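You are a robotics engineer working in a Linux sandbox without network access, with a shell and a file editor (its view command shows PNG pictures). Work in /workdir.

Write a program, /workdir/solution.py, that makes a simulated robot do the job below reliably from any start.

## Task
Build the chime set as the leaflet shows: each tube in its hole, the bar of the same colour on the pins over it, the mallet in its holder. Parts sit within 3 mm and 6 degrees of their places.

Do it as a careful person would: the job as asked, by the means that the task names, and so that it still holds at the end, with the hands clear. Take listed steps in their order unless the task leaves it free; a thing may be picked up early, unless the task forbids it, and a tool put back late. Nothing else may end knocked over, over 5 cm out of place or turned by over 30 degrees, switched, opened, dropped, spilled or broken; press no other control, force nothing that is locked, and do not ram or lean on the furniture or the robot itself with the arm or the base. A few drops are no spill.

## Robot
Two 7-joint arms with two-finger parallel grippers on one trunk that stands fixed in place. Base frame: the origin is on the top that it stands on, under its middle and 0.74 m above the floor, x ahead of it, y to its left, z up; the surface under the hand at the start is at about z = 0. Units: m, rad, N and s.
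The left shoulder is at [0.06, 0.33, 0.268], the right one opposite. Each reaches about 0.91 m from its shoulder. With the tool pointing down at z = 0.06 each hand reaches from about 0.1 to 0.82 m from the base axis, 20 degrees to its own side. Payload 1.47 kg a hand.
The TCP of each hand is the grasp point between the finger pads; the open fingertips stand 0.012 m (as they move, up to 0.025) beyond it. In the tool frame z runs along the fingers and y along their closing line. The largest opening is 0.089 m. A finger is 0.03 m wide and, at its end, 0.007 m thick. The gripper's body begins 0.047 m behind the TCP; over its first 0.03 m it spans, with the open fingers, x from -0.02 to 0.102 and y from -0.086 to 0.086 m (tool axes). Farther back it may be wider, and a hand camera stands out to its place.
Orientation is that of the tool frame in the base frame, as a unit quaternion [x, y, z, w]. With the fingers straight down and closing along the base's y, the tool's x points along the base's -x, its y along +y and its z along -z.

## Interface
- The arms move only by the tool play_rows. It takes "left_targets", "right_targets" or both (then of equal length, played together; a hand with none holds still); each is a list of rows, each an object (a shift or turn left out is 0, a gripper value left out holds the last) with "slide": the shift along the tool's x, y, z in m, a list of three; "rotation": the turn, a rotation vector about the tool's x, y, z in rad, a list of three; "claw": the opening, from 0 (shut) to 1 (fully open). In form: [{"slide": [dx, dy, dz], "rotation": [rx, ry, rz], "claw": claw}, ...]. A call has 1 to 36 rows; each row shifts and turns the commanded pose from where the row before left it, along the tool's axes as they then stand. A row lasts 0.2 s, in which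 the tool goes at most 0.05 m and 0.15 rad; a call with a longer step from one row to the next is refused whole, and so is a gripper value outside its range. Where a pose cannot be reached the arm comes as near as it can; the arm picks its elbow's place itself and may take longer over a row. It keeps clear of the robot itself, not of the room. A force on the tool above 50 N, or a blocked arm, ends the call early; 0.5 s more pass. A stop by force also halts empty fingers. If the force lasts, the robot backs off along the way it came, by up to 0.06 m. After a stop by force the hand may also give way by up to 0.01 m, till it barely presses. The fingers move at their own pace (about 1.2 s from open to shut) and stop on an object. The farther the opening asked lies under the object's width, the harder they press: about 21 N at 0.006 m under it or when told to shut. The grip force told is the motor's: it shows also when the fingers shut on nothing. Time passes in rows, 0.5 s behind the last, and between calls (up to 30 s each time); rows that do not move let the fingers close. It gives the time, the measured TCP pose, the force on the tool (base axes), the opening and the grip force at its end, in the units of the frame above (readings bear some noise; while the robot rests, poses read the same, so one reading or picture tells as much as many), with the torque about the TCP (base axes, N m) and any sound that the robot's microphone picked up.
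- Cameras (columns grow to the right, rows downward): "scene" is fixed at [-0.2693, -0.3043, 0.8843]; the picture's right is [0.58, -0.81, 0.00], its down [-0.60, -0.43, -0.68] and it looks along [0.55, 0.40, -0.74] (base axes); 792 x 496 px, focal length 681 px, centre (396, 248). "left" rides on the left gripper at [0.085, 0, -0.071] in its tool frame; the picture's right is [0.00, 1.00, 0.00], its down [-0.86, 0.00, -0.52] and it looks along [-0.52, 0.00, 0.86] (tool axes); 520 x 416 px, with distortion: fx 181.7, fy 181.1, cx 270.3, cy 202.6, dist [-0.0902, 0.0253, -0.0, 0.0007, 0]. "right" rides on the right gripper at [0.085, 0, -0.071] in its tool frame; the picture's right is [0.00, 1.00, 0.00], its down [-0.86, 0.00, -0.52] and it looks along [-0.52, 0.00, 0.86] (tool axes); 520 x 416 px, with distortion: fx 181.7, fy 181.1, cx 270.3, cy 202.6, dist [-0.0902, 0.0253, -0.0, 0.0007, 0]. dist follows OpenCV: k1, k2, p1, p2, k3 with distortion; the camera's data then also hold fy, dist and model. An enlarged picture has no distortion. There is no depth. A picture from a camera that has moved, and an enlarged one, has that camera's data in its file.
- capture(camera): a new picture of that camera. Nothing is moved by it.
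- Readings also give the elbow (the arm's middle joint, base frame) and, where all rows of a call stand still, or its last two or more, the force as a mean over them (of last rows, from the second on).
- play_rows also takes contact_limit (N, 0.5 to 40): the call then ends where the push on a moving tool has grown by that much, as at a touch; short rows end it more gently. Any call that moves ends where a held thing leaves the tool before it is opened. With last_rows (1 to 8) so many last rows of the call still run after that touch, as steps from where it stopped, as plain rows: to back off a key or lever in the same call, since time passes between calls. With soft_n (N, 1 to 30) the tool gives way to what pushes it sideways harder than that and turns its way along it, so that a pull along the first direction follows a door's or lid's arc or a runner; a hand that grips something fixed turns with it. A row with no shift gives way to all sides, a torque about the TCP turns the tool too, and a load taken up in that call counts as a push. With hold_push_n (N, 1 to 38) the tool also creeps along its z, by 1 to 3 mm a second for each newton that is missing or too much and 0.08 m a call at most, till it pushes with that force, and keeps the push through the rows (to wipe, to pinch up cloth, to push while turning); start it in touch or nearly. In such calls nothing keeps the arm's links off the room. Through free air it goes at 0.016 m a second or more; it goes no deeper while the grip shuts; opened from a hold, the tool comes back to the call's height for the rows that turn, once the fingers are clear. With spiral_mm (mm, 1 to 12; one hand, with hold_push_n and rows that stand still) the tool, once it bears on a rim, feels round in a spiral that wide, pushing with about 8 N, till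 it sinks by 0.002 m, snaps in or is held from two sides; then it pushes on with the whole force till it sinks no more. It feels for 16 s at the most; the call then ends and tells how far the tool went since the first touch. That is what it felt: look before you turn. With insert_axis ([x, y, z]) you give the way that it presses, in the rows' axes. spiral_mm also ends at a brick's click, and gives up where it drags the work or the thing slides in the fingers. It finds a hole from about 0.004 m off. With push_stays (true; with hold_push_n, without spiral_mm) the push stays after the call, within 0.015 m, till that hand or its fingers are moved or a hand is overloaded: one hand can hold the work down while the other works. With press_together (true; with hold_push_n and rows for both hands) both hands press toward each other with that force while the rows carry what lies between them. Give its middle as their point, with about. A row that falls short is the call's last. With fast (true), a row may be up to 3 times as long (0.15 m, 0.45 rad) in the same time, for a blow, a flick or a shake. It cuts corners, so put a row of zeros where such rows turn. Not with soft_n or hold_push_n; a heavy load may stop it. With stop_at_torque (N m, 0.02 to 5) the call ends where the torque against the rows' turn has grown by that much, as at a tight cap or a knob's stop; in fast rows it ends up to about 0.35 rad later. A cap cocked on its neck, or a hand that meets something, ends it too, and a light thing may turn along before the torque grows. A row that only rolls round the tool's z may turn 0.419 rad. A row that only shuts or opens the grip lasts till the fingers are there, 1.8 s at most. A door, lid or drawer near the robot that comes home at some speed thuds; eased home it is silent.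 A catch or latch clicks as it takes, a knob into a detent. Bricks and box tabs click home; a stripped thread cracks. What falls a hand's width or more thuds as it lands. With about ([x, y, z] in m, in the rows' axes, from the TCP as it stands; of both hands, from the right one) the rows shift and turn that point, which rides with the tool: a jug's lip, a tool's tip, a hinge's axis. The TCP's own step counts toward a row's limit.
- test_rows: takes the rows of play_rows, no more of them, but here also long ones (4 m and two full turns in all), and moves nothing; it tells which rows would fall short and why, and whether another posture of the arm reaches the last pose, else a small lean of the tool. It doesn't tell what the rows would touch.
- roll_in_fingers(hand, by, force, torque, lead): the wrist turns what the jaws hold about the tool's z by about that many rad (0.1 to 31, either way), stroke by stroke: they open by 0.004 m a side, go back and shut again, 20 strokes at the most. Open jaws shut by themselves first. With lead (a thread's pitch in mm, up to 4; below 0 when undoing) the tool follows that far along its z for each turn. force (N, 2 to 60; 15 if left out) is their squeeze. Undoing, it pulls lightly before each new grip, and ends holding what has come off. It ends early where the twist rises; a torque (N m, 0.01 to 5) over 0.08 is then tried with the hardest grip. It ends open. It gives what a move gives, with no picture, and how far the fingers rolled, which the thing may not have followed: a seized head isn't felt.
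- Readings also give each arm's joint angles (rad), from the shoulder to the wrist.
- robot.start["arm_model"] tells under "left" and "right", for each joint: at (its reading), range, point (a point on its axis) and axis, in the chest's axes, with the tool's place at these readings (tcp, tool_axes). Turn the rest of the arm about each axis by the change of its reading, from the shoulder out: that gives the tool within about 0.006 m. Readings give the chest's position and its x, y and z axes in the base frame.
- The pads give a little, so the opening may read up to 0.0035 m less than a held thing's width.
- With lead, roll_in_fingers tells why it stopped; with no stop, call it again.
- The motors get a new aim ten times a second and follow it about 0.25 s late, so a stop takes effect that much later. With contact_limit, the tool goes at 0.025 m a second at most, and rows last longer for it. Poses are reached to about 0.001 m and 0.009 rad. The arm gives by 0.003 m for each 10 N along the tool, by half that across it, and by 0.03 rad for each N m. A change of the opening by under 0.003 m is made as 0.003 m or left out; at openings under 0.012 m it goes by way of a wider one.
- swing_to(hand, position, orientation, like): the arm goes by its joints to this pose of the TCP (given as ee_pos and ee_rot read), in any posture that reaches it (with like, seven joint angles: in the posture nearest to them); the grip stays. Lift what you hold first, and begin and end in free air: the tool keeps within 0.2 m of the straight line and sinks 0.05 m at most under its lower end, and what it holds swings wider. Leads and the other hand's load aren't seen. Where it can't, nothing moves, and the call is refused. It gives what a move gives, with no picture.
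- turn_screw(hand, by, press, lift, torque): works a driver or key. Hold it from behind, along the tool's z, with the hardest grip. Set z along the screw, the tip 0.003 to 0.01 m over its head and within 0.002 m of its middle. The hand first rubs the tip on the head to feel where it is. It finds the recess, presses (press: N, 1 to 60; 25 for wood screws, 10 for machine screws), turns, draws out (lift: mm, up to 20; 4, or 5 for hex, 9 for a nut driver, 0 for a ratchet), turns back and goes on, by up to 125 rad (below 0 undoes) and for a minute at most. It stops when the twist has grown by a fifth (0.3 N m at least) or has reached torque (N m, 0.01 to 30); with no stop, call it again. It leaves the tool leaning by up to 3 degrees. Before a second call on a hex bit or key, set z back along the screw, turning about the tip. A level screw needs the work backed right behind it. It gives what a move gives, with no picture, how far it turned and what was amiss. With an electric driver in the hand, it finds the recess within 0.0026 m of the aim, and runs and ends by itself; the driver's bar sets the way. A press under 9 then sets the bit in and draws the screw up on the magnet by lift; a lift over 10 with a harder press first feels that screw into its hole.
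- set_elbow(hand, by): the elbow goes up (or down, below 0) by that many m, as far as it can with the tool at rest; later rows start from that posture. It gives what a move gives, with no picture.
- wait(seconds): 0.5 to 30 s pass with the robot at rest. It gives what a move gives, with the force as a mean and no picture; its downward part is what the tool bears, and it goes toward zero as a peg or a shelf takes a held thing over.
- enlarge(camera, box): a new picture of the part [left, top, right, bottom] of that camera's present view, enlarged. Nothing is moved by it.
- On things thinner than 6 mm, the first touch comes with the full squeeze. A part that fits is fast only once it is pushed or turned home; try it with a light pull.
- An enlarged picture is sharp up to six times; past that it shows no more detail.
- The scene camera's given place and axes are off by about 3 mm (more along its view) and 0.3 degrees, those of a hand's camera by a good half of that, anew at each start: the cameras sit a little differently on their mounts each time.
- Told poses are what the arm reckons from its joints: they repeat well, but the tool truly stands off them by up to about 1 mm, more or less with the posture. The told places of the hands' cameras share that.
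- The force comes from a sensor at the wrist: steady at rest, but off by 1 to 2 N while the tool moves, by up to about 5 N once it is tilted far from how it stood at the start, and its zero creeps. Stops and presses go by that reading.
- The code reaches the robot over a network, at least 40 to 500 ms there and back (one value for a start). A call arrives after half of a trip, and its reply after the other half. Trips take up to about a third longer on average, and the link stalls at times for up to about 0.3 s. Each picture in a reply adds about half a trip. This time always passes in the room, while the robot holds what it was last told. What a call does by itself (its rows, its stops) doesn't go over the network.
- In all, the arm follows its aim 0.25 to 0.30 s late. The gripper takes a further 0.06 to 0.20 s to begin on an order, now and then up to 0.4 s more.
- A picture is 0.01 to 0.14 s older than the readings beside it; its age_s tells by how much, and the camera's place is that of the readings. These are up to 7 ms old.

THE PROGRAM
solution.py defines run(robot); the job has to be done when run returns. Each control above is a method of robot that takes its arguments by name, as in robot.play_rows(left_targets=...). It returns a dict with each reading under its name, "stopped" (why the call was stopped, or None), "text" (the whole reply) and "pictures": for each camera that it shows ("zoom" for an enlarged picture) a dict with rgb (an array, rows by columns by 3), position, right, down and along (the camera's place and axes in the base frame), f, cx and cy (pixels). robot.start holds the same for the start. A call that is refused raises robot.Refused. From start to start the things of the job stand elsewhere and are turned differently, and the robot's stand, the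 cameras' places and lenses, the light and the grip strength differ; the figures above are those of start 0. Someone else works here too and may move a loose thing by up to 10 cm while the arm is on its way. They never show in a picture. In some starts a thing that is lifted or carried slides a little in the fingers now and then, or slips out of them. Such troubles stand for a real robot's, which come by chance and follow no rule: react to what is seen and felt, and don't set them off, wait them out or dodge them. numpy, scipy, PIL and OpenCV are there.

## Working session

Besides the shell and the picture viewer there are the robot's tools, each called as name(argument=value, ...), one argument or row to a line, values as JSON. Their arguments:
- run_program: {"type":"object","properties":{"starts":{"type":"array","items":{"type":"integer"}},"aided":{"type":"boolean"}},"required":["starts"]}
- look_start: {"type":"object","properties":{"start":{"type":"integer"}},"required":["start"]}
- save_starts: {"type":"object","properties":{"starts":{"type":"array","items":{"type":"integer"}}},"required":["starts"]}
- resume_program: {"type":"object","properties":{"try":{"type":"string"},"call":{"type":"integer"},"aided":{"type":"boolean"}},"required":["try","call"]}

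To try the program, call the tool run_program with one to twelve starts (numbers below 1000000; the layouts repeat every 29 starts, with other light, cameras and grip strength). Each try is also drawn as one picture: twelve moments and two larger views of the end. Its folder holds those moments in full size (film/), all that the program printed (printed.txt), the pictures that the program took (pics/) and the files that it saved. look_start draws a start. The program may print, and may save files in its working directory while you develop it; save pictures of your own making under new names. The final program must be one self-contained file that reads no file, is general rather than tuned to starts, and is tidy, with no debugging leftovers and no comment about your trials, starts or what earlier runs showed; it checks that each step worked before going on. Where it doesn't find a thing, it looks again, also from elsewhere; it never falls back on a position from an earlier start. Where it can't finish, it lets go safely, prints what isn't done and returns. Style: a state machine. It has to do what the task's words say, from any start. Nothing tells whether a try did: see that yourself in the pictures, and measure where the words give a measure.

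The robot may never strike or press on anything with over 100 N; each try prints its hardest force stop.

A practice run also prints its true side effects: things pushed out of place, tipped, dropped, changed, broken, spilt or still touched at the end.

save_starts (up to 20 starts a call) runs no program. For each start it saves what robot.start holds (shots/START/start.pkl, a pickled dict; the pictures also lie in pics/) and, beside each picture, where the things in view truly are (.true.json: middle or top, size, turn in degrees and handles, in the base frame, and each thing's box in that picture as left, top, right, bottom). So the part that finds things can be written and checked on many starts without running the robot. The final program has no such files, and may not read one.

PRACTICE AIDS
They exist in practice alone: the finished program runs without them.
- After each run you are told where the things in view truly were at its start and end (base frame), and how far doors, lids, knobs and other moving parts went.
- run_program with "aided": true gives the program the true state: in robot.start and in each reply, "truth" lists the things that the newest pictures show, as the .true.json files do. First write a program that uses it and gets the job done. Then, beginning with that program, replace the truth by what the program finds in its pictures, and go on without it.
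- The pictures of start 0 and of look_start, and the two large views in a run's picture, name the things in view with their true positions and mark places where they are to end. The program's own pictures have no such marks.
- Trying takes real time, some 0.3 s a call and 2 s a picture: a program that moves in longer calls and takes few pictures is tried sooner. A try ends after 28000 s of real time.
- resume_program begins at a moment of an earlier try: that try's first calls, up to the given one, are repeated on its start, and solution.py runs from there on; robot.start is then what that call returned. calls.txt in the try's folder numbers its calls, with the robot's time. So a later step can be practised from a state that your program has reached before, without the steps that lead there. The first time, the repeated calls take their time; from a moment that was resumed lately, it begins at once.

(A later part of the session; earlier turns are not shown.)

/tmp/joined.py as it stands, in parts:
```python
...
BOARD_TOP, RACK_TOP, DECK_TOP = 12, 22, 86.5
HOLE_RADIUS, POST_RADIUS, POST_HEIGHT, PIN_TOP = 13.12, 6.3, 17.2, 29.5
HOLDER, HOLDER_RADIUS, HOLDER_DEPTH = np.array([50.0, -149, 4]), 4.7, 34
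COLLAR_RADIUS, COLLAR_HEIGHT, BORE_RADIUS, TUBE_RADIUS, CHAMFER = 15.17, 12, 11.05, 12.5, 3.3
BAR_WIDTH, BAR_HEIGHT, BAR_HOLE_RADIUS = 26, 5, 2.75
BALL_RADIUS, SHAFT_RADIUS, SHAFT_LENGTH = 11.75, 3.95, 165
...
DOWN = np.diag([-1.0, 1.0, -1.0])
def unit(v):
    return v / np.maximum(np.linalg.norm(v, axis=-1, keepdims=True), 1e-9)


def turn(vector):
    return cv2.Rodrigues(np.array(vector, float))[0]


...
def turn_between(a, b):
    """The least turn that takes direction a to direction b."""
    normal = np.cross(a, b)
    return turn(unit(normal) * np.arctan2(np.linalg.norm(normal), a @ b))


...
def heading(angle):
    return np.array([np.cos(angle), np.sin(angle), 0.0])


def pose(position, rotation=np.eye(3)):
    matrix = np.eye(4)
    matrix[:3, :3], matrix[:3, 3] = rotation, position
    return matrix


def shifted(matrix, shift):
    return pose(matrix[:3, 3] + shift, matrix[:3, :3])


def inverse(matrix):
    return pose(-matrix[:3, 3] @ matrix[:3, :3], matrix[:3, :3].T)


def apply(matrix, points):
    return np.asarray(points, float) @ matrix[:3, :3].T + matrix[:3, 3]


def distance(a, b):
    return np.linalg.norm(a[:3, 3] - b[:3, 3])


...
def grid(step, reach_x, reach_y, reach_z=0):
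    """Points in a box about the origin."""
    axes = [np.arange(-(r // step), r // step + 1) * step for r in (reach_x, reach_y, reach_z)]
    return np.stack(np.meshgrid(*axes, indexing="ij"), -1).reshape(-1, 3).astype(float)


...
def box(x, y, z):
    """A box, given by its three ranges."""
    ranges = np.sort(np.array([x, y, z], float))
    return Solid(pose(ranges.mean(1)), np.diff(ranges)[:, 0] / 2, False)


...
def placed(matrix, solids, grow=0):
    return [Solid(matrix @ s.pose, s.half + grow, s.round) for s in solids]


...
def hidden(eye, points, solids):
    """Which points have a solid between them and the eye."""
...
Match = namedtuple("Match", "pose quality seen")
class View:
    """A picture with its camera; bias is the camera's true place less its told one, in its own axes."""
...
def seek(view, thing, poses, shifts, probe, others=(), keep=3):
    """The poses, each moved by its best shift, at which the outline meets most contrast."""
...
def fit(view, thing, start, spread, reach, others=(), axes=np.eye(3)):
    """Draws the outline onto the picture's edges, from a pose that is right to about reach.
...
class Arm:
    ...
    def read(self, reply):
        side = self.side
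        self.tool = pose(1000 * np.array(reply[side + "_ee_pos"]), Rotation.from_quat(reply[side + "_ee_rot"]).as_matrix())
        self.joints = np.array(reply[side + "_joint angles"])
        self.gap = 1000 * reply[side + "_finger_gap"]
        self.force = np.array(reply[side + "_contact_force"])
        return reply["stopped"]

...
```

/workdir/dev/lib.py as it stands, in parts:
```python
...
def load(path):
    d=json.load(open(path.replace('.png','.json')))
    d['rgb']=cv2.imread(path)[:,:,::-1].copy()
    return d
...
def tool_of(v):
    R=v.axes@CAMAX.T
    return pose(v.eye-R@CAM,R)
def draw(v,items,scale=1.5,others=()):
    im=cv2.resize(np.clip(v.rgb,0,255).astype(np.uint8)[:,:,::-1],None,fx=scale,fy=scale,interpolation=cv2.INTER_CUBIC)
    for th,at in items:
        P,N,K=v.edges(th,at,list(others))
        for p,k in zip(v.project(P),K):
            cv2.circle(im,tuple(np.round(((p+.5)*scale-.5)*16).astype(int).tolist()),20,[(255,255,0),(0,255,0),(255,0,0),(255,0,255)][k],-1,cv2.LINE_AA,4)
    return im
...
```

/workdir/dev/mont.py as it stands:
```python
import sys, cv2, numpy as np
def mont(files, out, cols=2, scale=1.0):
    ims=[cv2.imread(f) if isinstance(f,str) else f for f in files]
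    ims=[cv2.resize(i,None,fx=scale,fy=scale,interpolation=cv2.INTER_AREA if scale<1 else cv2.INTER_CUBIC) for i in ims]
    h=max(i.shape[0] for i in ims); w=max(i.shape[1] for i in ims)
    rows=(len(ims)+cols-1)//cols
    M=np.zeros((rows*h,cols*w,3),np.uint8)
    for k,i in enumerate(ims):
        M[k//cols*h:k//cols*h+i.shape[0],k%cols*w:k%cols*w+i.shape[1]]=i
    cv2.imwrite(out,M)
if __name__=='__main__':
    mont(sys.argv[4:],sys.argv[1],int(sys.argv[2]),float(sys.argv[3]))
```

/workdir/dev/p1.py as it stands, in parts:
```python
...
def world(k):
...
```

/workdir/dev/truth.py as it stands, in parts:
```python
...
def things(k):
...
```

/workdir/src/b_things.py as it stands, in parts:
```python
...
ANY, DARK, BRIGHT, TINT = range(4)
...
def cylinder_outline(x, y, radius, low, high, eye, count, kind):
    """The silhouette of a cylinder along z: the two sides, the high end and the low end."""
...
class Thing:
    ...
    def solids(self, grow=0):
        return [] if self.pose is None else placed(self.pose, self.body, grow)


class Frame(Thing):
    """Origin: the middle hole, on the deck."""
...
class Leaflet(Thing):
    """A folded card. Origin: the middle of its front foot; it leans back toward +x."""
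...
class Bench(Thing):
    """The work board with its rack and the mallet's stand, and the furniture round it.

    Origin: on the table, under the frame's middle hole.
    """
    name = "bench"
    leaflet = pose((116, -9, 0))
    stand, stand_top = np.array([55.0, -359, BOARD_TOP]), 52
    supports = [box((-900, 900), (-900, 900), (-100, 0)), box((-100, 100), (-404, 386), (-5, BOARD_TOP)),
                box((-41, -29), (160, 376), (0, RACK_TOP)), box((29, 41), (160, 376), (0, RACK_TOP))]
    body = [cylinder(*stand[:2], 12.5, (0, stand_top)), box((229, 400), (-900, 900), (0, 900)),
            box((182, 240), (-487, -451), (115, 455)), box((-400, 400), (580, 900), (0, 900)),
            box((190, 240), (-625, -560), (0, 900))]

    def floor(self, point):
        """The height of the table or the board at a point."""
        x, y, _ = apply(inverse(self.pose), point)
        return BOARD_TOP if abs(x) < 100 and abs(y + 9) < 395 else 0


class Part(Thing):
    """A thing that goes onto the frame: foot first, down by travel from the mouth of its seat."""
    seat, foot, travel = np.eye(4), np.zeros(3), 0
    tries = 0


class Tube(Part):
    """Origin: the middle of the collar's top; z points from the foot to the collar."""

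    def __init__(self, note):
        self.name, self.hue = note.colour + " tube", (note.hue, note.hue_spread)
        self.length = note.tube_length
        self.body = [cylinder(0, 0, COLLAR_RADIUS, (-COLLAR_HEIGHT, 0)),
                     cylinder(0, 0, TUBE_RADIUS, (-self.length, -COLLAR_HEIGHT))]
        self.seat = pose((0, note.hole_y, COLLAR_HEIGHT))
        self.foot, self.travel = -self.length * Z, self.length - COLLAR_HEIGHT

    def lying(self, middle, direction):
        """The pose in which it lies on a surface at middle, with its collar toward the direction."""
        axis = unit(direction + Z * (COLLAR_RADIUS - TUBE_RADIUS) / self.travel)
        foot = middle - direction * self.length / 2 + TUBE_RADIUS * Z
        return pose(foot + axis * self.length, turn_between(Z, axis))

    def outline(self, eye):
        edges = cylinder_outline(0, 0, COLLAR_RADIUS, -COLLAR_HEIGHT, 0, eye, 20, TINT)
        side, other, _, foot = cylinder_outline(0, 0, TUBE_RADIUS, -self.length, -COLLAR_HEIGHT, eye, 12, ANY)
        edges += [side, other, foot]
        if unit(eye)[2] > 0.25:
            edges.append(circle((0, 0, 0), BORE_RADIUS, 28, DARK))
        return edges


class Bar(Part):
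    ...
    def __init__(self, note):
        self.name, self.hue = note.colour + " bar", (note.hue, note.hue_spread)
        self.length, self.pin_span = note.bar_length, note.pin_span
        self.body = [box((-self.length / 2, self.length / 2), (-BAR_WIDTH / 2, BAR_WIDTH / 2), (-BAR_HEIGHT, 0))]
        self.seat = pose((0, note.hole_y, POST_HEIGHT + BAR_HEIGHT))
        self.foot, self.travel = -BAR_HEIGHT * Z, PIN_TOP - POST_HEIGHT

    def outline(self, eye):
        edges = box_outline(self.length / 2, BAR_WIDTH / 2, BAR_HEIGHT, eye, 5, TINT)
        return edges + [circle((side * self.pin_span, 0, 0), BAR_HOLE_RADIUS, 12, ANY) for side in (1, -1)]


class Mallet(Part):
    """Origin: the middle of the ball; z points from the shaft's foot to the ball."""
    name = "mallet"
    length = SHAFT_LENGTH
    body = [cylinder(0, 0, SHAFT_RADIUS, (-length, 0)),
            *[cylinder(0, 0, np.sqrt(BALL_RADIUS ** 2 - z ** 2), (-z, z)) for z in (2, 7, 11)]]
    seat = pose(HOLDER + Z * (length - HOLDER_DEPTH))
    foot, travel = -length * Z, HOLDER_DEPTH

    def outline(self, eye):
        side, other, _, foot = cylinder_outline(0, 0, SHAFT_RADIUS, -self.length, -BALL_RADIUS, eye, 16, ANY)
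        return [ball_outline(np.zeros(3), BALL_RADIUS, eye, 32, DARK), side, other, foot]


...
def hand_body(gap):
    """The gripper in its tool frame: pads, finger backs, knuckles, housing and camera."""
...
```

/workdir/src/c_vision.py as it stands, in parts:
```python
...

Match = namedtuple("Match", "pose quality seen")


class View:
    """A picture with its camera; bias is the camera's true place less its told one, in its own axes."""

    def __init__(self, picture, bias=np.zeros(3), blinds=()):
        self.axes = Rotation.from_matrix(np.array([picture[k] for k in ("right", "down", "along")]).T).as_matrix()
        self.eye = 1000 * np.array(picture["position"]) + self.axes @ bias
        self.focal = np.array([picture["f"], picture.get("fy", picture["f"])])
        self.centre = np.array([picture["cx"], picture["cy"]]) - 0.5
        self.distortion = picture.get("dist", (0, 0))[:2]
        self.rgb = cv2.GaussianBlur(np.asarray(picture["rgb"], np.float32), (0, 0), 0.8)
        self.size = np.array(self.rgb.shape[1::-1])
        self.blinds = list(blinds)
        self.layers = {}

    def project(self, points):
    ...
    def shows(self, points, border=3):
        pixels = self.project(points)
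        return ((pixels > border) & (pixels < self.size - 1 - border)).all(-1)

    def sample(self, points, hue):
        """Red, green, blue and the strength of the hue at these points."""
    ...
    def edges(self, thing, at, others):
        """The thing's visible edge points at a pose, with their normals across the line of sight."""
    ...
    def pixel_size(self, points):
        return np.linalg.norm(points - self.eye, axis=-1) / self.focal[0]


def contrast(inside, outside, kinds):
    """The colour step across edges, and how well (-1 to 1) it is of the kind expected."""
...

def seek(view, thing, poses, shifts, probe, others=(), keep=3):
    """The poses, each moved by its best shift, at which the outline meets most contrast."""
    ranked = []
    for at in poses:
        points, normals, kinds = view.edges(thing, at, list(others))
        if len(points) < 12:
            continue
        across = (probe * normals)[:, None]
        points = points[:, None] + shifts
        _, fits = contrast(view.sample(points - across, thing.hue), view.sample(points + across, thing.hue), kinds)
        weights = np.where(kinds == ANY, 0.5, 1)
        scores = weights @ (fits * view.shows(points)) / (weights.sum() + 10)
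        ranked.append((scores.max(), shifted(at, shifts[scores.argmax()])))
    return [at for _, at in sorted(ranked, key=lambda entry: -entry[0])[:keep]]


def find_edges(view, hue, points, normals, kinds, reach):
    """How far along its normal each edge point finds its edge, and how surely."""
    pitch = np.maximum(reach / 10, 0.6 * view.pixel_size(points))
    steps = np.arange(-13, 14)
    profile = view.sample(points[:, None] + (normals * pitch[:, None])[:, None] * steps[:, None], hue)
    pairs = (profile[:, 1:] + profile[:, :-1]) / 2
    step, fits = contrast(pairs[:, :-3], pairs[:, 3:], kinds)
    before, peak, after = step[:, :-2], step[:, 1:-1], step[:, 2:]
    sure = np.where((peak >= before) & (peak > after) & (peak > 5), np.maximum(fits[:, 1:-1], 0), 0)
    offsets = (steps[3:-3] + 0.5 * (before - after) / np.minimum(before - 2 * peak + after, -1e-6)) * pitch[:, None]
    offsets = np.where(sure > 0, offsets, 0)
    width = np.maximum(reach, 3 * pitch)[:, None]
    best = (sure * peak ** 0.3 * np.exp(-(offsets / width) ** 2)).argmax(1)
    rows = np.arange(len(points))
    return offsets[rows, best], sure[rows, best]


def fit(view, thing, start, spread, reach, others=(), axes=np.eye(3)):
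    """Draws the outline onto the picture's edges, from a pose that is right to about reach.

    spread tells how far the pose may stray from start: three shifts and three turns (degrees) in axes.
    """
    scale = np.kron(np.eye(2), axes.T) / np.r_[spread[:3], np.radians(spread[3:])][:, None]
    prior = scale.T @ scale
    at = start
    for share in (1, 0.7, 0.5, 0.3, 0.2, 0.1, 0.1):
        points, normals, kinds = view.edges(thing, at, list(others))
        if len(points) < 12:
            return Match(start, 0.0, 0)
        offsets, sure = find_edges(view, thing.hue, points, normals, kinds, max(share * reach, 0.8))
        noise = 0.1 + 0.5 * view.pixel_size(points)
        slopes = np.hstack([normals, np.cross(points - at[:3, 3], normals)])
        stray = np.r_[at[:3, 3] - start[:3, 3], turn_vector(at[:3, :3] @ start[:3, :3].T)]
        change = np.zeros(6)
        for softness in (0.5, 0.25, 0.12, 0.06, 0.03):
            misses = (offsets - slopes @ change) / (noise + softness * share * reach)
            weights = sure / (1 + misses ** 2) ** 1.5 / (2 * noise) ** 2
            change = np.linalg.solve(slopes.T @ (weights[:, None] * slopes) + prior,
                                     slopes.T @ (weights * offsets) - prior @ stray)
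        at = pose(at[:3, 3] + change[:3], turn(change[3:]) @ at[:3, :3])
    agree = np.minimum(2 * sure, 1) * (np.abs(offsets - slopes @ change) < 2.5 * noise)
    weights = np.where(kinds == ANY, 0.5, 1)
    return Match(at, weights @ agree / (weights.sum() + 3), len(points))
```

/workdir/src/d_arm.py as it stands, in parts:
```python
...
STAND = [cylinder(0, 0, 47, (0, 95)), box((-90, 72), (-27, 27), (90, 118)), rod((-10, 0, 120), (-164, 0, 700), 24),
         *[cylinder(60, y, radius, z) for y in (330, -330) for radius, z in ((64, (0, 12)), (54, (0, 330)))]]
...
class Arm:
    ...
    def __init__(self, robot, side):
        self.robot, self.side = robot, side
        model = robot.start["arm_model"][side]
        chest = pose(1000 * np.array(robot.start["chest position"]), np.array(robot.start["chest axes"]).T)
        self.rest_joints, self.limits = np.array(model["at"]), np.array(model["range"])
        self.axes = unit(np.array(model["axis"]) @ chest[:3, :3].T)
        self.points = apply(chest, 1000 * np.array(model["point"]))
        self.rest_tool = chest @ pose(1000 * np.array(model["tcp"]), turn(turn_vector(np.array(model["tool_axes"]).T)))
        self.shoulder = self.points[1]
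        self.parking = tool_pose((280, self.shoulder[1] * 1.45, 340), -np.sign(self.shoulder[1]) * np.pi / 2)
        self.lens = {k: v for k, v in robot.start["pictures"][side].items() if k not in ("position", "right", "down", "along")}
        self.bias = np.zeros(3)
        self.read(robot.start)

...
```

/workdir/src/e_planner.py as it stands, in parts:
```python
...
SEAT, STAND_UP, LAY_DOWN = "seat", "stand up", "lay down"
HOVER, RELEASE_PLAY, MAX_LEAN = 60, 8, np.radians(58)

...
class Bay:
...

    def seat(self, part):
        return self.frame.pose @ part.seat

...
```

View /workdir/view/m1.png

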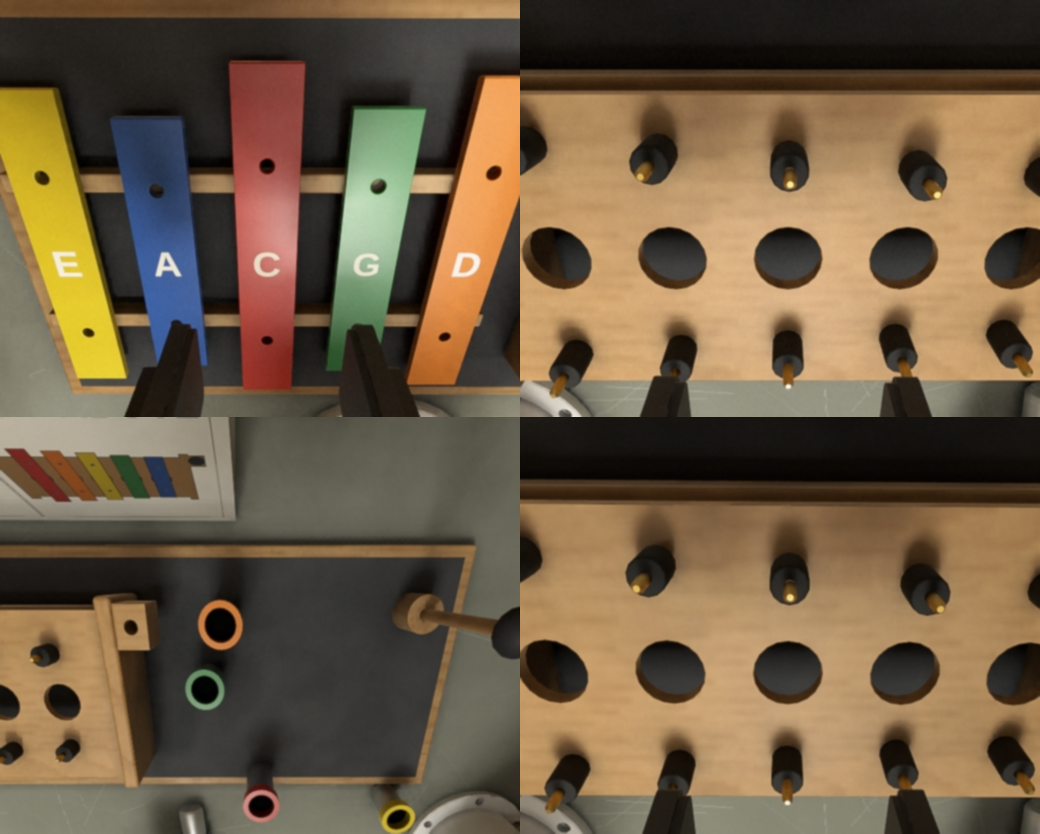

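```bash
cd /workdir && python3 - <<'E'
import re
p='src/b_things.py'; s=open(p).read()
s=s.replace("cylinder_outline(0, 0, TUBE_RADIUS, -self.length, -COLLAR_HEIGHT, eye, 12, ANY)","cylinder_outline(0, 0, TUBE_RADIUS, CHAMFER - self.length, -COLLAR_HEIGHT, eye, 12, ANY)")
open(p,'w').write(s)
E
cat > dev/s1.py <<'E'
from lib import *
import pickle, truth
ims=[]
for k in map(int,sys.argv[1:]):
    st=pickle.load(open(f'/workdir/shots/{k}/start.pkl','rb')); T=truth.things(k); b=1000*np.array(T['chime work board']['centre']); l=1000*np.array(T['chime set leaflet']['centre'])
    F=Frame(); true=np.array([b[0],b[1]+9,86.5]); s=f"{k:2d} "
    for cam in('scene','left','right'):
        v=View(st['pictures'][cam]); t=time.time()
        c=seek(v,F,[pose(p+(270,120,DECK_TOP)) for p in grid(90,90,180)],grid(3,45,45),2.5)
        m=max((fit(v,F,a,np.array([10,10,3,.3,.3,3]),4) for a in c),key=lambda m:m.quality) if c else Match(np.eye(4),0,0)
        s+=f"| {cam} {(m.pose[:3,3]-true).round()} q{m.quality:.2f} n{m.seen} {time.time()-t:.1f}s "
        if cam=='scene':
            L=Leaflet(); t=time.time(); p0=shifted(m.pose,-m.pose[2,3]*Z)@Bench.leaflet
            c=seek(v,L,[p0@pose((0,0,0),turn(Z*a)) for a in np.radians((-4,-2,0,2,4))],grid(4,40,100),4)
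            ml=max((fit(v,L,a,np.array([10,10,3,.5,.5,3]),6) for a in c),key=lambda m:m.quality)
            s+=f" L{(ml.pose[:3,3]-(l[0]-55,l[1],0)).round()} y{np.degrees(np.arctan2(ml.pose[1,0],ml.pose[0,0])):.1f}/{T['chime set leaflet']['yaw']+90} q{ml.quality:.2f}"
            ims.append(draw(v,[(F,m.pose),(L,ml.pose)],1))
    print(s)
mont(ims[:6],'view/m1.png',2,.8)
E
python3 dev/s1.py $(seq 0 28)
python3 - <<'E'
import pickle,numpy as np
np.set_printoptions(precision=2,suppress=True,linewidth=170)
for k in range(0,29,3):
    st=pickle.load(open(f'/workdir/shots/{k}/start.pkl','rb'))
    print(k,*[np.array(st[s+t]) for s in('left','right') for t in('_ee_pos','_joint angles')])
print(st['arm_model']['left']['range'],st['arm_model']['right']['range'])
print(np.array(st['arm_model']['left']['point'])*1000,np.array(st['arm_model']['left']['axis']))
E
```

```text
 0 | scene [2. 2. 1.] q0.99 n280 2.2s  L[3. 3. 1.] y0.5/0.0 q0.81| left [ 4.  0. -2.] q0.99 n286 2.4s | right [-2. -3. -1.] q0.97 n85 1.1s 
 1 | scene [-10.  -3.  -1.] q0.97 n280 2.3s  L[-9. -1. -1.] y0.0/0.0 q0.93| left [-3. -0.  1.] q0.99 n218 1.8s | right [-2.  1.  0.] q0.96 n80 1.2s 
 2 | scene [6. 1. 1.] q0.98 n280 2.1s  L[9. 4. 2.] y0.4/0.0 q0.91| left [ 2.  2. -0.] q0.99 n286 2.3s | right [102. 118.  -0.] q0.75 n48 0.9s 
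 3 | scene [-1. -4. -2.] q0.97 n280 2.1s  L[-1. -3. -1.] y-0.2/0.0 q0.94| left [-0. -2. -3.] q0.99 n214 1.5s | right [0. 3. 1.] q0.96 n81 0.9s 
 4 | scene [-3.  3.  1.] q0.99 n280 1.8s  L[-0.  6. -1.] y0.8/0.0 q0.69| left [-0.  1.  1.] q0.99 n286 2.1s | right [ 0. -1. -1.] q0.97 n92 1.2s 
 5 | scene [-10.   2.  -2.] q0.98 n281 2.2s  L[-11.   4.  -0.] y0.2/0.0 q0.82| left [-1. -0. -0.] q0.99 n207 1.4s | right [-5.  2. -0.] q0.87 n20 0.7s 
 6 | scene [ 5.  1. -0.] q0.99 n280 1.9s  L[7. 5. 0.] y0.1/0.0 q0.86| left [-2. -3. -0.] q0.99 n284 1.6s | right [ 1. -1. -2.] q0.98 n156 0.9s 
 7 | scene [ 5. -1. -0.] q0.99 n280 2.4s  L[ 4. -0.  2.] y0.2/0.0 q0.73| left [ 1.  0. -1.] q0.99 n286 2.1s | right [2. 4. 1.] q0.97 n84 0.9s 
 8 | scene [-1. -3. -0.] q0.98 n280 2.3s  L[ 0. -0. -1.] y0.4/0.0 q0.74| left [-0. -2. -2.] q0.99 n283 2.7s | right [-1. -0. -1.] q0.97 n102 1.2s 
 9 | scene [ 3.  9. -1.] q0.99 n280 2.3s  L[ 3. 11. -1.] y1.0/0.0 q0.75| left [ 2. -0. -0.] q0.99 n288 2.2s | right [-1.  4.  0.] q0.98 n169 1.4s 
10 | scene [ 4. -2. -0.] q0.96 n280 2.0s  L[ 4. -2.  3.] y0.0/0.0 q0.87| left [ 1. -1.  1.] q0.98 n178 1.0s | right [107.   8.  -0.] q0.75 n22 0.3s 
11 | scene [-51. 285.  -1.] q0.48 n280 1.9s  L[-23. 328.   0.] y-2.1/0.0 q0.37| left [-1. -3. -1.] q0.99 n203 0.8s | right [117.  24.   0.] q0.81 n20 0.2s 
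12 | scene [ 2.  3. -1.] q0.96 n280 2.0s  L[2. 4. 0.] y-0.1/0.0 q0.94| left [-0. -0. -1.] q0.99 n284 1.5s | right [-1.  2. -0.] q0.95 n60 0.7s 
13 | scene [-3. -3.  0.] q0.99 n280 2.0s  L[-5. -3.  3.] y0.3/0.0 q0.81| left [-4. -3. -0.] q0.99 n286 1.8s | right [-1.  4.  0.] q0.94 n44 0.8s 
14 | scene [ 2. -5.  1.] q0.98 n281 2.0s  L[ 2. -4.  3.] y0.1/0.0 q0.86| left [ 2. -1. -2.] q0.99 n201 1.2s | right [ 2. -5.  0.] q0.90 n26 0.7s 
15 | scene [-2. -1.  1.] q0.99 n280 2.2s  L[1. 3. 1.] y0.6/0.0 q0.75| left [-3. -1.  0.] q0.99 n283 1.3s | right [-3.  1.  1.] q0.97 n105 0.9s 
16 | scene [-0. -2.  0.] q0.99 n283 1.8s  L[ 1. -2. -0.] y-0.1/0.0 q0.56| left [-0. -1. -1.] q0.99 n284 1.3s | right [-131. -138.   -0.] q0.83 n20 0.4s 
17 | scene [-6. -0. -1.] q0.98 n280 2.1s  L[-7.  1.  2.] y0.2/0.0 q0.90| left [ 3. -2. -4.] q0.99 n202 1.3s | right [85. -9.  0.] q0.75 n28 0.4s 
18 | scene [ 3.  4. -1.] q0.99 n280 2.5s  L[ 6.  7. -3.] y0.8/0.0 q0.80| left [1. 1. 1.] q0.99 n284 2.0s | right [ 1.  4. -0.] q0.99 n264 2.2s 
19 | scene [10.  0.  1.] q0.99 n280 2.6s  L[13.  4.  1.] y1.0/0.0 q0.76| left [ 2.  2. -2.] q0.99 n202 1.5s | right [1. 4. 1.] q0.98 n138 1.1s 
20 | scene [-1. -2. -3.] q0.99 n280 2.5s  L[-6. -4. -1.] y-0.1/0.0 q0.72| left [-1. -3.  0.] q0.98 n213 1.6s | right [ 2. -4. -1.] q0.97 n96 1.0s 
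21 | scene [-1.  3. -0.] q0.97 n281 1.9s  L[-2.  4.  3.] y0.2/0.0 q0.86| left [ 3.  3. -1.] q0.99 n232 1.4s | right [-2.  4.  0.] q0.87 n20 0.6s 
22 | scene [-5.  7.  1.] q0.99 n280 2.6s  L[-4. 11.  2.] y0.4/0.0 q0.88| left [-2. -1. -1.] q0.99 n281 2.0s | right [-4. -2. -2.] q0.99 n201 1.7s 
23 | scene [2. 7. 4.] q0.99 n280 2.4s  L[ 4. 10.  1.] y1.2/0.0 q0.67| left [ 1.  0. -0.] q0.99 n285 2.3s | right [ 1.  3. -0.] q0.99 n199 1.4s 
24 | scene [  50. -180.   -0.] q0.37 n280 2.5s  L[ 87. -74.  -1.] y3.1/0.0 q0.38| left [-1. -4. -1.] q0.99 n285 2.5s | right [ 3. -2. -2.] q0.98 n149 1.4s 
25 | scene [-1.  0.  0.] q0.99 n280 2.5s  L[ 2.  3. -1.] y0.4/0.0 q0.71| left [ 0.  1. -1.] q0.99 n285 2.0s | right [-1.  3.  0.] q0.99 n204 1.6s 
26 | scene [ 3. -3. -2.] q0.94 n280 2.7s  L[ 4. -1. -0.] y-0.6/0.0 q0.78| left [ 2. -1. -1.] q0.99 n282 2.7s | right [ 1. -1. -0.] q0.97 n86 1.2s 
27 | scene [-3. -8. -2.] q0.99 n284 2.6s  L[-3. -8. -3.] y-0.1/0.0 q0.90| left [ 2. -2. -2.] q0.99 n285 2.5s | right [-0.  0.  0.] q0.89 n24 0.8s 
28 | scene [4. 1. 3.] q0.99 n280 2.2s  L[6. 4. 4.] y0.4/0.0 q0.85| left [ 3. -2. -1.] q0.99 n285 2.2s | right [-1. -1. -1.] q0.99 n259 2.1s 
0 [0.38 0.08 0.39] [ 0.81 -0.21 -0.13  1.81 -0.03  1.54 -2.46] [ 0.38 -0.27  0.34] [ 1.28 -0.78 -0.7   2.16 -0.47  1.62 -2.43]
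3 [ 0.39 -0.01  0.32] [ 0.64 -0.01  0.15  1.78  0.    1.37 -2.34] [ 0.33 -0.33  0.36] [-0.85 -0.87  0.49  2.25  0.37  1.68  2.67]
6 [0.39 0.04 0.31] [ 0.56 -0.14  0.15  1.96  0.02  1.32 -2.44] [ 0.36 -0.29  0.36] [ 1.29 -0.89 -0.67  2.15 -0.51  1.74 -2.41]
9 [0.38 0.09 0.39] [ 0.68 -0.24 -0.03  1.82 -0.01  1.55 -2.49] [ 0.35 -0.3   0.38] [ 1.3  -0.92 -0.65  2.12 -0.52  1.8  -2.4 ]
12 [ 0.39 -0.    0.38] [ 0.68 -0.01  0.11  1.62  0.    1.53 -2.35] [ 0.3  -0.35  0.31] [-1.17 -1.13  0.59  2.43  0.54  1.74  2.35]
15 [0.39 0.03 0.3 ] [ 0.66 -0.1   0.08  1.96  0.01  1.28 -2.4 ] [ 0.35 -0.3   0.33] [ 1.23 -0.92 -0.67  2.25 -0.52  1.68 -2.42]
18 [0.38 0.08 0.31] [ 0.82 -0.23 -0.14  2.06 -0.03  1.31 -2.45] [ 0.35 -0.18  0.39] [ 1.11 -0.57 -0.43  2.03 -0.23  1.64 -2.41]
21 [0.46 0.02 0.39] [ 0.38  0.14  0.31  1.42 -0.04  1.59 -2.46] [ 0.41 -0.34  0.3 ] [-0.92 -0.61  0.68  2.24  0.37  1.41  2.74]
24 [ 0.39 -0.01  0.39] [ 0.73  0.03  0.07  1.53 -0.    1.58 -2.33] [ 0.33 -0.33  0.36] [ 1.11 -0.99 -0.59  2.23 -0.49  1.78 -2.49]
27 [0.32 0.04 0.4 ] [ 0.7  -0.28  0.12  1.82  0.03  1.6  -2.33] [ 0.35 -0.4   0.35] [-0.88 -0.69  0.43  2.23  0.27  1.55  2.6 ]
[[-3.05433, 3.05433], [-2.02458, 2.05949], [-3.05433, 3.05433], [-0.05236, 3.15905], [-3.05433, 3.05433], [-1.65806, 3.10669], [-3.05433, 3.05433]] [[-3.05433, 3.05433], [-2.02458, 2.05949], [-3.05433, 3.05433], [-0.05236, 3.15905], [-3.05433, 3.05433], [-1.65806, 3.10669], [-3.05433, 3.05433]]
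[[ 60.  330.    0. ]
 [ 60.  330.    0. ]
 [ -1.5 381.5 281.8]
 [ 33.  344.6 296.1]
 [265.3  96.1 383.2]
 [265.3  96.1 383.2]
 [317.6  41.  286.2]] [[ 0.    0.   -1.  ]
 [ 0.64  0.77  0.  ]
 [ 0.21 -0.18 -0.96]
 [ 0.72  0.69  0.03]
 [-0.69  0.73 -0.03]
 [ 0.73  0.69  0.  ]
 [-0.   -0.    1.  ]]
```

```bash
cd /workdir && python3 dev/s1.py 11 24 16 23 >/dev/null
```

```text
(no output)
```

View /workdir/view/m1.png

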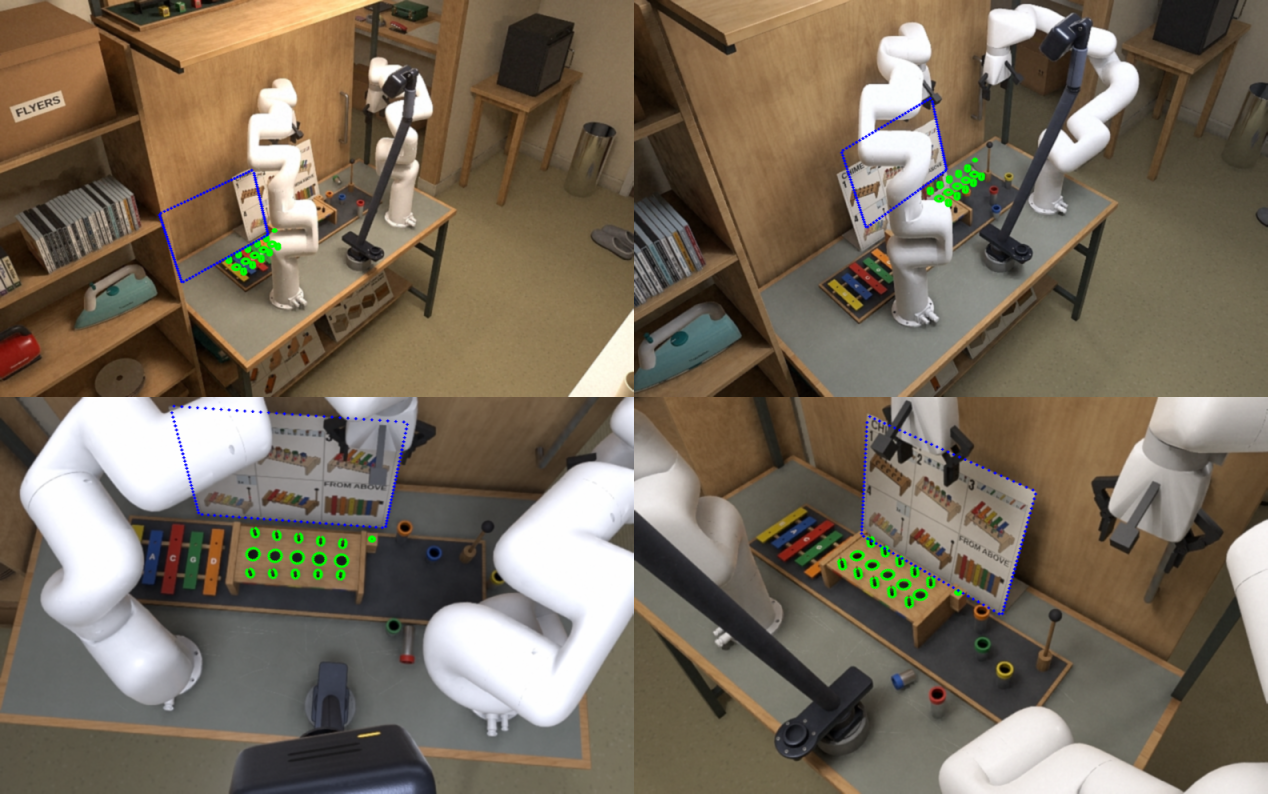

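```bash
cd /workdir && python3 - <<'E'
p='src/c_vision.py'; s=open(p).read()
s=s.replace('''Match = namedtuple("Match", "pose quality seen")
''','''Match = namedtuple("Match", "pose quality seen")
NO_MATCH = Match(None, 0.0, 0)
''')
s=s.replace('''    """A picture with its camera; bias is the camera's true place less its told one, in its own axes."""

    def __init__(self, picture, bias=np.zeros(3), blinds=()):
        self.axes = Rotation.from_matrix(np.array([picture[k] for k in ("right", "down", "along")]).T).as_matrix()
        self.eye = 1000 * np.array(picture["position"]) + self.axes @ bias
''','''    """A picture with its camera; bias is the shift and turn from the camera's told pose to its true one."""

    def __init__(self, picture, bias=np.zeros(6), blinds=()):
        axes = Rotation.from_matrix(np.array([picture[k] for k in ("right", "down", "along")]).T).as_matrix()
        self.eye, self.axes = 1000 * np.array(picture["position"]) + axes @ bias[:3], axes @ turn(bias[3:])
''')
a=s.index('def seek('); b=s.index('def find_edges')
s=s[:a]+'''def seek(view, thing, trials, others):
    """Trials are poses, each with shifts to try; gives the few poses at which the outline meets most contrast."""
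    ranked = []
    for at, shifts in trials:
        points, normals, kinds = view.edges(thing, at, others)
        if len(points) < 12:
            continue
        across = (np.maximum(1.5 * view.pixel_size(points), 1.5)[:, None] * normals)[:, None]
        points = points[:, None] + shifts
        _, fits = contrast(view.sample(points - across, thing.hue), view.sample(points + across, thing.hue), kinds)
        weights = np.where(kinds == ANY, 0.5, 1)
        scores = weights @ (fits * view.shows(points)) / (weights.sum() + 10)
        ranked.append((scores.max(), shifted(at, shifts[scores.argmax()])))
    return [at for _, at in sorted(ranked, key=lambda entry: -entry[0])[:3]]


'''+s[b:]
s=s.replace('def fit(view, thing, start, spread, reach, others=(), axes=np.eye(3)):','def fit(view, thing, start, spread, reach, others, axes=np.eye(3)):')
s=s.replace('view.edges(thing, at, list(others))','view.edges(thing, at, others)').replace('return Match(start, 0.0, 0)','return NO_MATCH')
s=s.replace('scale = np.kron(np.eye(2), axes.T) / np.r_[spread[:3], np.radians(spread[3:])][:, None]','scale = np.kron(np.eye(2), axes.T) / np.r_[spread[:3], np.radians(spread[3:])][:, None]')
s=s.rstrip()+'''


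def best_of(matches):
    return max(matches, key=lambda match: match.quality, default=NO_MATCH)


def recognise(view, thing, trials, spread, others, axes=np.eye(3)):
    """The best fit from the most promising of the trials."""
    return best_of(fit(view, thing, at, spread, 3 + view.pixel_size(at[:3, 3]), others, axes)
                   for at in seek(view, thing, trials, others))


def patches(view, hue, centre, reach):
    """Points about the centre, at its height, where a patch of the hue stands out; the strongest first."""
    cells = centre + grid(3, reach, reach).reshape(2 * (reach // 3) + 1, -1, 3)
    tint = (view.sample(cells, hue)[..., 3] * view.shows(cells)) ** 2
    near, wide = cv2.GaussianBlur(tint, (0, 0), 2.5), cv2.GaussianBlur(tint, (0, 0), 4)
    flanks = [np.roll(wide, step, (0, 1)) + np.roll(wide, np.negative(step), (0, 1))
              for step in ((13, 0), (0, 13), (9, 9), (9, -9))]
    strength = near - 0.25 * np.max(flanks, 0) - 0.25 * np.mean(flanks, 0)
    peaks = (strength == cv2.dilate(strength, np.ones((11, 11)))) & (strength > 0.002)
    return cells[peaks][np.argsort(-strength[peaks])]


'''
open(p,'w').write(s)

p='src/b_things.py'; s=open(p).read()
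s=s.replace('''

    def floor(self, point):
        """The height of the table or the board at a point."""
        x, y, _ = apply(inverse(self.pose), point)
        return BOARD_TOP if abs(x) < 100 and abs(y + 9) < 395 else 0
''','\n')
s=s.replace('box((-400, 400), (580, 900), (0, 900))','box((-135, 400), (580, 900), (0, 900))')
s=s.replace('''    """A thing that goes onto the frame: foot first, down by travel from the mouth of its seat."""
    seat, foot, travel = np.eye(4), np.zeros(3), 0
''','''    """A thing that goes onto the frame: foot first, down by travel from the mouth of its seat.

    Its colour shows at mark. rests() lists the ways it can rest on a level surface, the usual one first,
    each with the shifts over which a patch of its colour leaves its place open.
    """
    seat, foot, mark, travel = np.eye(4), np.zeros(3), np.zeros(3), 0
''')
s=s.replace('''        self.foot, self.travel = -self.length * Z, self.length - COLLAR_HEIGHT
''','''        self.foot, self.mark, self.travel = -self.length * Z, -4 * Z, self.length - COLLAR_HEIGHT
''')
s=s.replace('''        return pose(foot + axis * self.length, turn_between(Z, axis))
''','''        return pose(foot + axis * self.length, turn_between(Z, axis))

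    def rests(self):
        lying = [self.lying(np.zeros(3), heading(angle)) for angle in np.radians(np.arange(0, 360, 15))]
        return [(at, grid(2, 12, 12)) for at in (pose(self.length * Z), *lying, pose(np.zeros(3), DOWN))]
''')
s=s.replace('''        self.foot, self.travel = -BAR_HEIGHT * Z, PIN_TOP - POST_HEIGHT
''','''        self.foot, self.travel = -BAR_HEIGHT * Z, PIN_TOP - POST_HEIGHT

    def rests(self):
        turns = [turn(angle * Z) for angle in np.radians(np.arange(0, 180, 5))]
        return [(pose(BAR_HEIGHT * Z, spin), grid(2.5, 70, 10) @ spin.T) for spin in turns]
''')
s=s.replace('''    foot, travel = -length * Z, HOLDER_DEPTH
''','''    foot, mark, travel = -length * Z, -length / 2 * Z, HOLDER_DEPTH

    def rests(self):
        lying = turn_between(Z, unit(np.array([self.length, 0, BALL_RADIUS - SHAFT_RADIUS])))
        turns = [turn(angle * Z) for angle in np.radians(np.arange(0, 360, 4))]
        return [(pose(BALL_RADIUS * Z, spin @ lying), grid(2.5, 80, 5) @ spin.T) for spin in turns]
''')
open(p,'w').write(s)

p='src/e_planner.py'; s=open(p).read()
s=s.replace('''    def seat(self, part):
''','''    def floor(self, point):
        """The height of the deck, the rack, the board or the table under a point."""
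        if (np.abs(apply(inverse(self.frame.pose), point)[:2]) < (62, 130)).all():
            return DECK_TOP
        x, y, _ = apply(inverse(self.bench.pose), point)
        if abs(x) < 45 and 160 < y < 376:
            return RACK_TOP
        return BOARD_TOP if abs(x) < 100 and -404 < y < 386 else 0

    def trials(self, eye, patch, part, rests):
        """The resting poses in which the part would show its colour on the line from the eye to the patch."""
        trials = []
        for (at, shifts), floor in itertools.product(rests, (0, BOARD_TOP, RACK_TOP, DECK_TOP)):
            mark = apply(at, part.mark)
            place = eye + (patch - eye) * (mark[2] + floor - eye[2]) / (patch[2] - eye[2])
            if self.floor(place) == floor:
                trials.append((shifted(at, place - mark), shifts))
        return trials

    def candidates(self, view, part, centre, reach):
        """Where in a wide picture the part may be, the likeliest first."""
        coloured = [s for thing in (self.leaflet, *self.parts) if thing is not part for s in thing.solids(4)]
        points = patches(view, part.hue, centre * (1, 1, 0) + 15 * Z, reach)
        points = points[~hidden(view.eye, points, coloured + self.bench.solids() + view.blinds)][:6]
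        others, rests, matches = self.solids(part) + STAND, part.rests(), []
        for some, patch in itertools.product((rests[:1], rests[1:]), points):
            matches.append(recognise(view, part, self.trials(view.eye, patch, part, some), RESTING, others))
            if matches[-1].quality > 0.85:
                break
        return [match.pose for match in sorted(matches, key=lambda match: -match.quality)[:3] if match.quality > 0.4]

    def seat(self, part):
''')
s=s.replace('''HOVER, RELEASE_PLAY''','''RESTING = (10, 10, 3, 0.7, 0.7, 10)
HOVER, RELEASE_PLAY''')
open(p,'w').write(s)
p='src/d_arm.py'; s=open(p).read()
s=s.replace('self.bias = np.zeros(3)','self.bias = np.zeros(6)')
open(p,'w').write(s)
E
cat > dev/s2.py <<'E'
from lib import *
import pickle, truth, p1
ims=[]
for k in map(int,sys.argv[1:]):
    st=pickle.load(open(f'/workdir/shots/{k}/start.pkl','rb')); W=p1.world(k); bay=p1.world(k)
    v=View(st['pictures']['right']); v.blinds=placed(tool_of(v),hand_body(89),1)
    for t in bay.tubes: t.pose=None
    s=f'{k:2d}'; items=[]
    for t,w in zip(bay.tubes,W.tubes):
        t0=time.time(); c=bay.candidates(v,t,apply(bay.bench.pose,(0,-200,0)),330)
        n=len(v.edges(w,w.pose,W.solids(w)+STAND)[0])
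        d=[distance(a,w.pose)+30*np.linalg.norm(a[:3,2]-w.pose[:3,2]) for a in c]
        r=[i for i,x in enumerate(d) if x<20]
        s+=f" | {t.name[0]}{'L' if w.pose[2,2]<.5 else ' '} {r[0] if r else '-'} n{n:2d} {min(d+[999]):3.0f} {time.time()-t0:.1f}s"
        if r: t.pose=c[r[0]]
        if c: items.append((t,c[0]))
    print(s,flush=True); ims.append(draw(v,items,1.5))
mont(ims[:4],'view/m1.png',2,1)
E
python3 dev/s2.py $(seq 0 28)
```

```text
 0 | r  0 n116   2 0.1s | o  1 n112   2 1.7s | y  0 n102   2 0.1s | g  1 n50   3 0.4s | bL 0 n55   9 0.5s
 1 | r  0 n116   2 0.1s | o  0 n114   3 2.0s | y  0 n100   1 2.6s | g  1 n93   1 0.7s | b  0 n96   2 0.1s
 2 | r  0 n118   5 0.1s | o  0 n114   5 2.0s | y  0 n78   4 2.7s | g  0 n102   4 0.1s | bL - n 3 999 0.0s
 3 | r  0 n98   3 1.0s | o  0 n112   5 1.6s | y  0 n87   3 0.1s | g  0 n100   3 0.1s | b  1 n98   4 0.4s
 4 | r  0 n114   1 0.1s | o  0 n112   1 1.6s | y  0 n77   2 0.1s | gL - n 0 999 0.0s | bL - n 0 999 0.0s
 5 | r  - n 0 224 0.4s | o  0 n114   5 0.1s | y  0 n102   4 2.6s | g  - n27 999 0.0s | b  - n22 999 0.0s
 6 | r  0 n114   2 0.1s | o  0 n112   2 0.1s | y  0 n87   2 0.1s | g  1 n98   2 0.5s | bL 0 n55   5 0.4s
 7 | r  1 n37   3 0.5s | o  0 n114   6 0.1s | y  0 n93   3 0.1s | gL - n 6 999 0.0s | bL - n 0 999 0.0s
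 8 | r  0 n68   2 0.9s | o  1 n112   2 1.5s | y  0 n80   2 0.1s | g  1 n98   3 0.5s | b  1 n96   3 0.5s
 9 | r  0 n116   4 0.9s | o  0 n112   5 1.8s | y  0 n77   4 0.1s | gL - n 4 999 0.0s | b  1 n94   5 0.5s
10 | r  0 n47   3 0.1s | o  0 n96   1 2.1s | y  - n 5  66 2.8s | g  1 n102   1 0.5s | b  0 n98   1 0.1s
11 | r  - n15 150 0.5s | o  0 n116   2 0.1s | y  - n 5 999 2.6s | gL 0 n59   9 0.5s | b  0 n98   2 0.1s
12 | r  1 n118   3 0.9s | o  0 n114   4 1.8s | y  0 n89   3 0.1s | g  1 n100   2 0.5s | b  1 n98   5 0.5s
13 | rL - n18 261 0.5s | o  0 n114   6 1.5s | y  0 n104   4 2.6s | g  0 n102   4 0.1s | b  1 n53   4 0.9s
14 | r  0 n118   3 0.1s | o  0 n111   3 0.1s | y  0 n102   2 2.4s | g  0 n102   3 0.1s | b  0 n98   3 0.4s
15 | r  0 n111   4 0.1s | o  0 n114   4 1.9s | y  0 n77   3 0.1s | gL - n20 999 0.0s | b  0 n90   3 0.1s
16 | rL - n 6 323 0.8s | o  0 n103   4 2.0s | y  0 n95   3 0.1s | g  - n25  29 0.4s | b  1 n98   3 0.7s
17 | r  - n 0 150 0.3s | o  0 n116   2 2.1s | y  1 n104   3 2.5s | g  0 n80  16 0.5s | b  0 n98   3 0.1s
18 | r  0 n106   5 0.1s | o  0 n108   7 2.1s | y  0 n87   4 0.1s | g  0 n94   6 0.1s | b  0 n88   6 0.5s
19 | r  0 n57   4 0.9s | o  0 n112   5 1.8s | yL 0 n76  10 2.2s | g  0 n100   5 0.1s | b  0 n96   6 0.1s
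20 | r  - n 5 186 0.4s | o  0 n114   3 2.1s | y  0 n100   3 2.6s | gL - n 8 999 0.0s | b  1 n79   3 0.5s
21 | r  - n 0 224 0.5s | o  0 n114   5 1.6s | yL - n 0 999 2.2s | g  0 n102   5 0.1s | b  1 n96   5 0.5s
22 | r  0 n114   3 1.0s | o  0 n112   3 1.9s | y  0 n80  12 0.1s | g  0 n96   3 0.1s | bL 0 n55   6 0.5s
23 | r  0 n108   3 0.9s | o  1 n112   6 2.2s | y  0 n98   4 0.1s | g  1 n98   5 0.5s | bL 0 n55   1 0.4s
24 | r  0 n114   2 1.0s | o  0 n112   2 0.1s | y  0 n85   2 0.1s | gL 0 n59   8 0.5s | b  1 n96   3 0.6s
25 | r  0 n112   5 1.1s | o  0 n112   5 1.9s | yL 0 n65  13 2.9s | gL - n 0 999 0.0s | b  1 n64   5 0.6s
26 | r  - n29 248 0.5s | o  0 n114   2 1.9s | y  0 n82   2 0.1s | g  0 n72   1 0.4s | b  0 n96   2 0.1s
27 | r  0 n40   2 0.1s | o  0 n116   3 1.6s | y  0 n99   1 3.1s | gL 0 n56   7 0.5s | b  0 n74  16 0.6s
28 | r  0 n112   2 1.0s | o  2 n110   1 2.3s | y  0 n87   2 2.7s | gL 0 n59   8 0.5s | b  0 n90   1 0.5s
```

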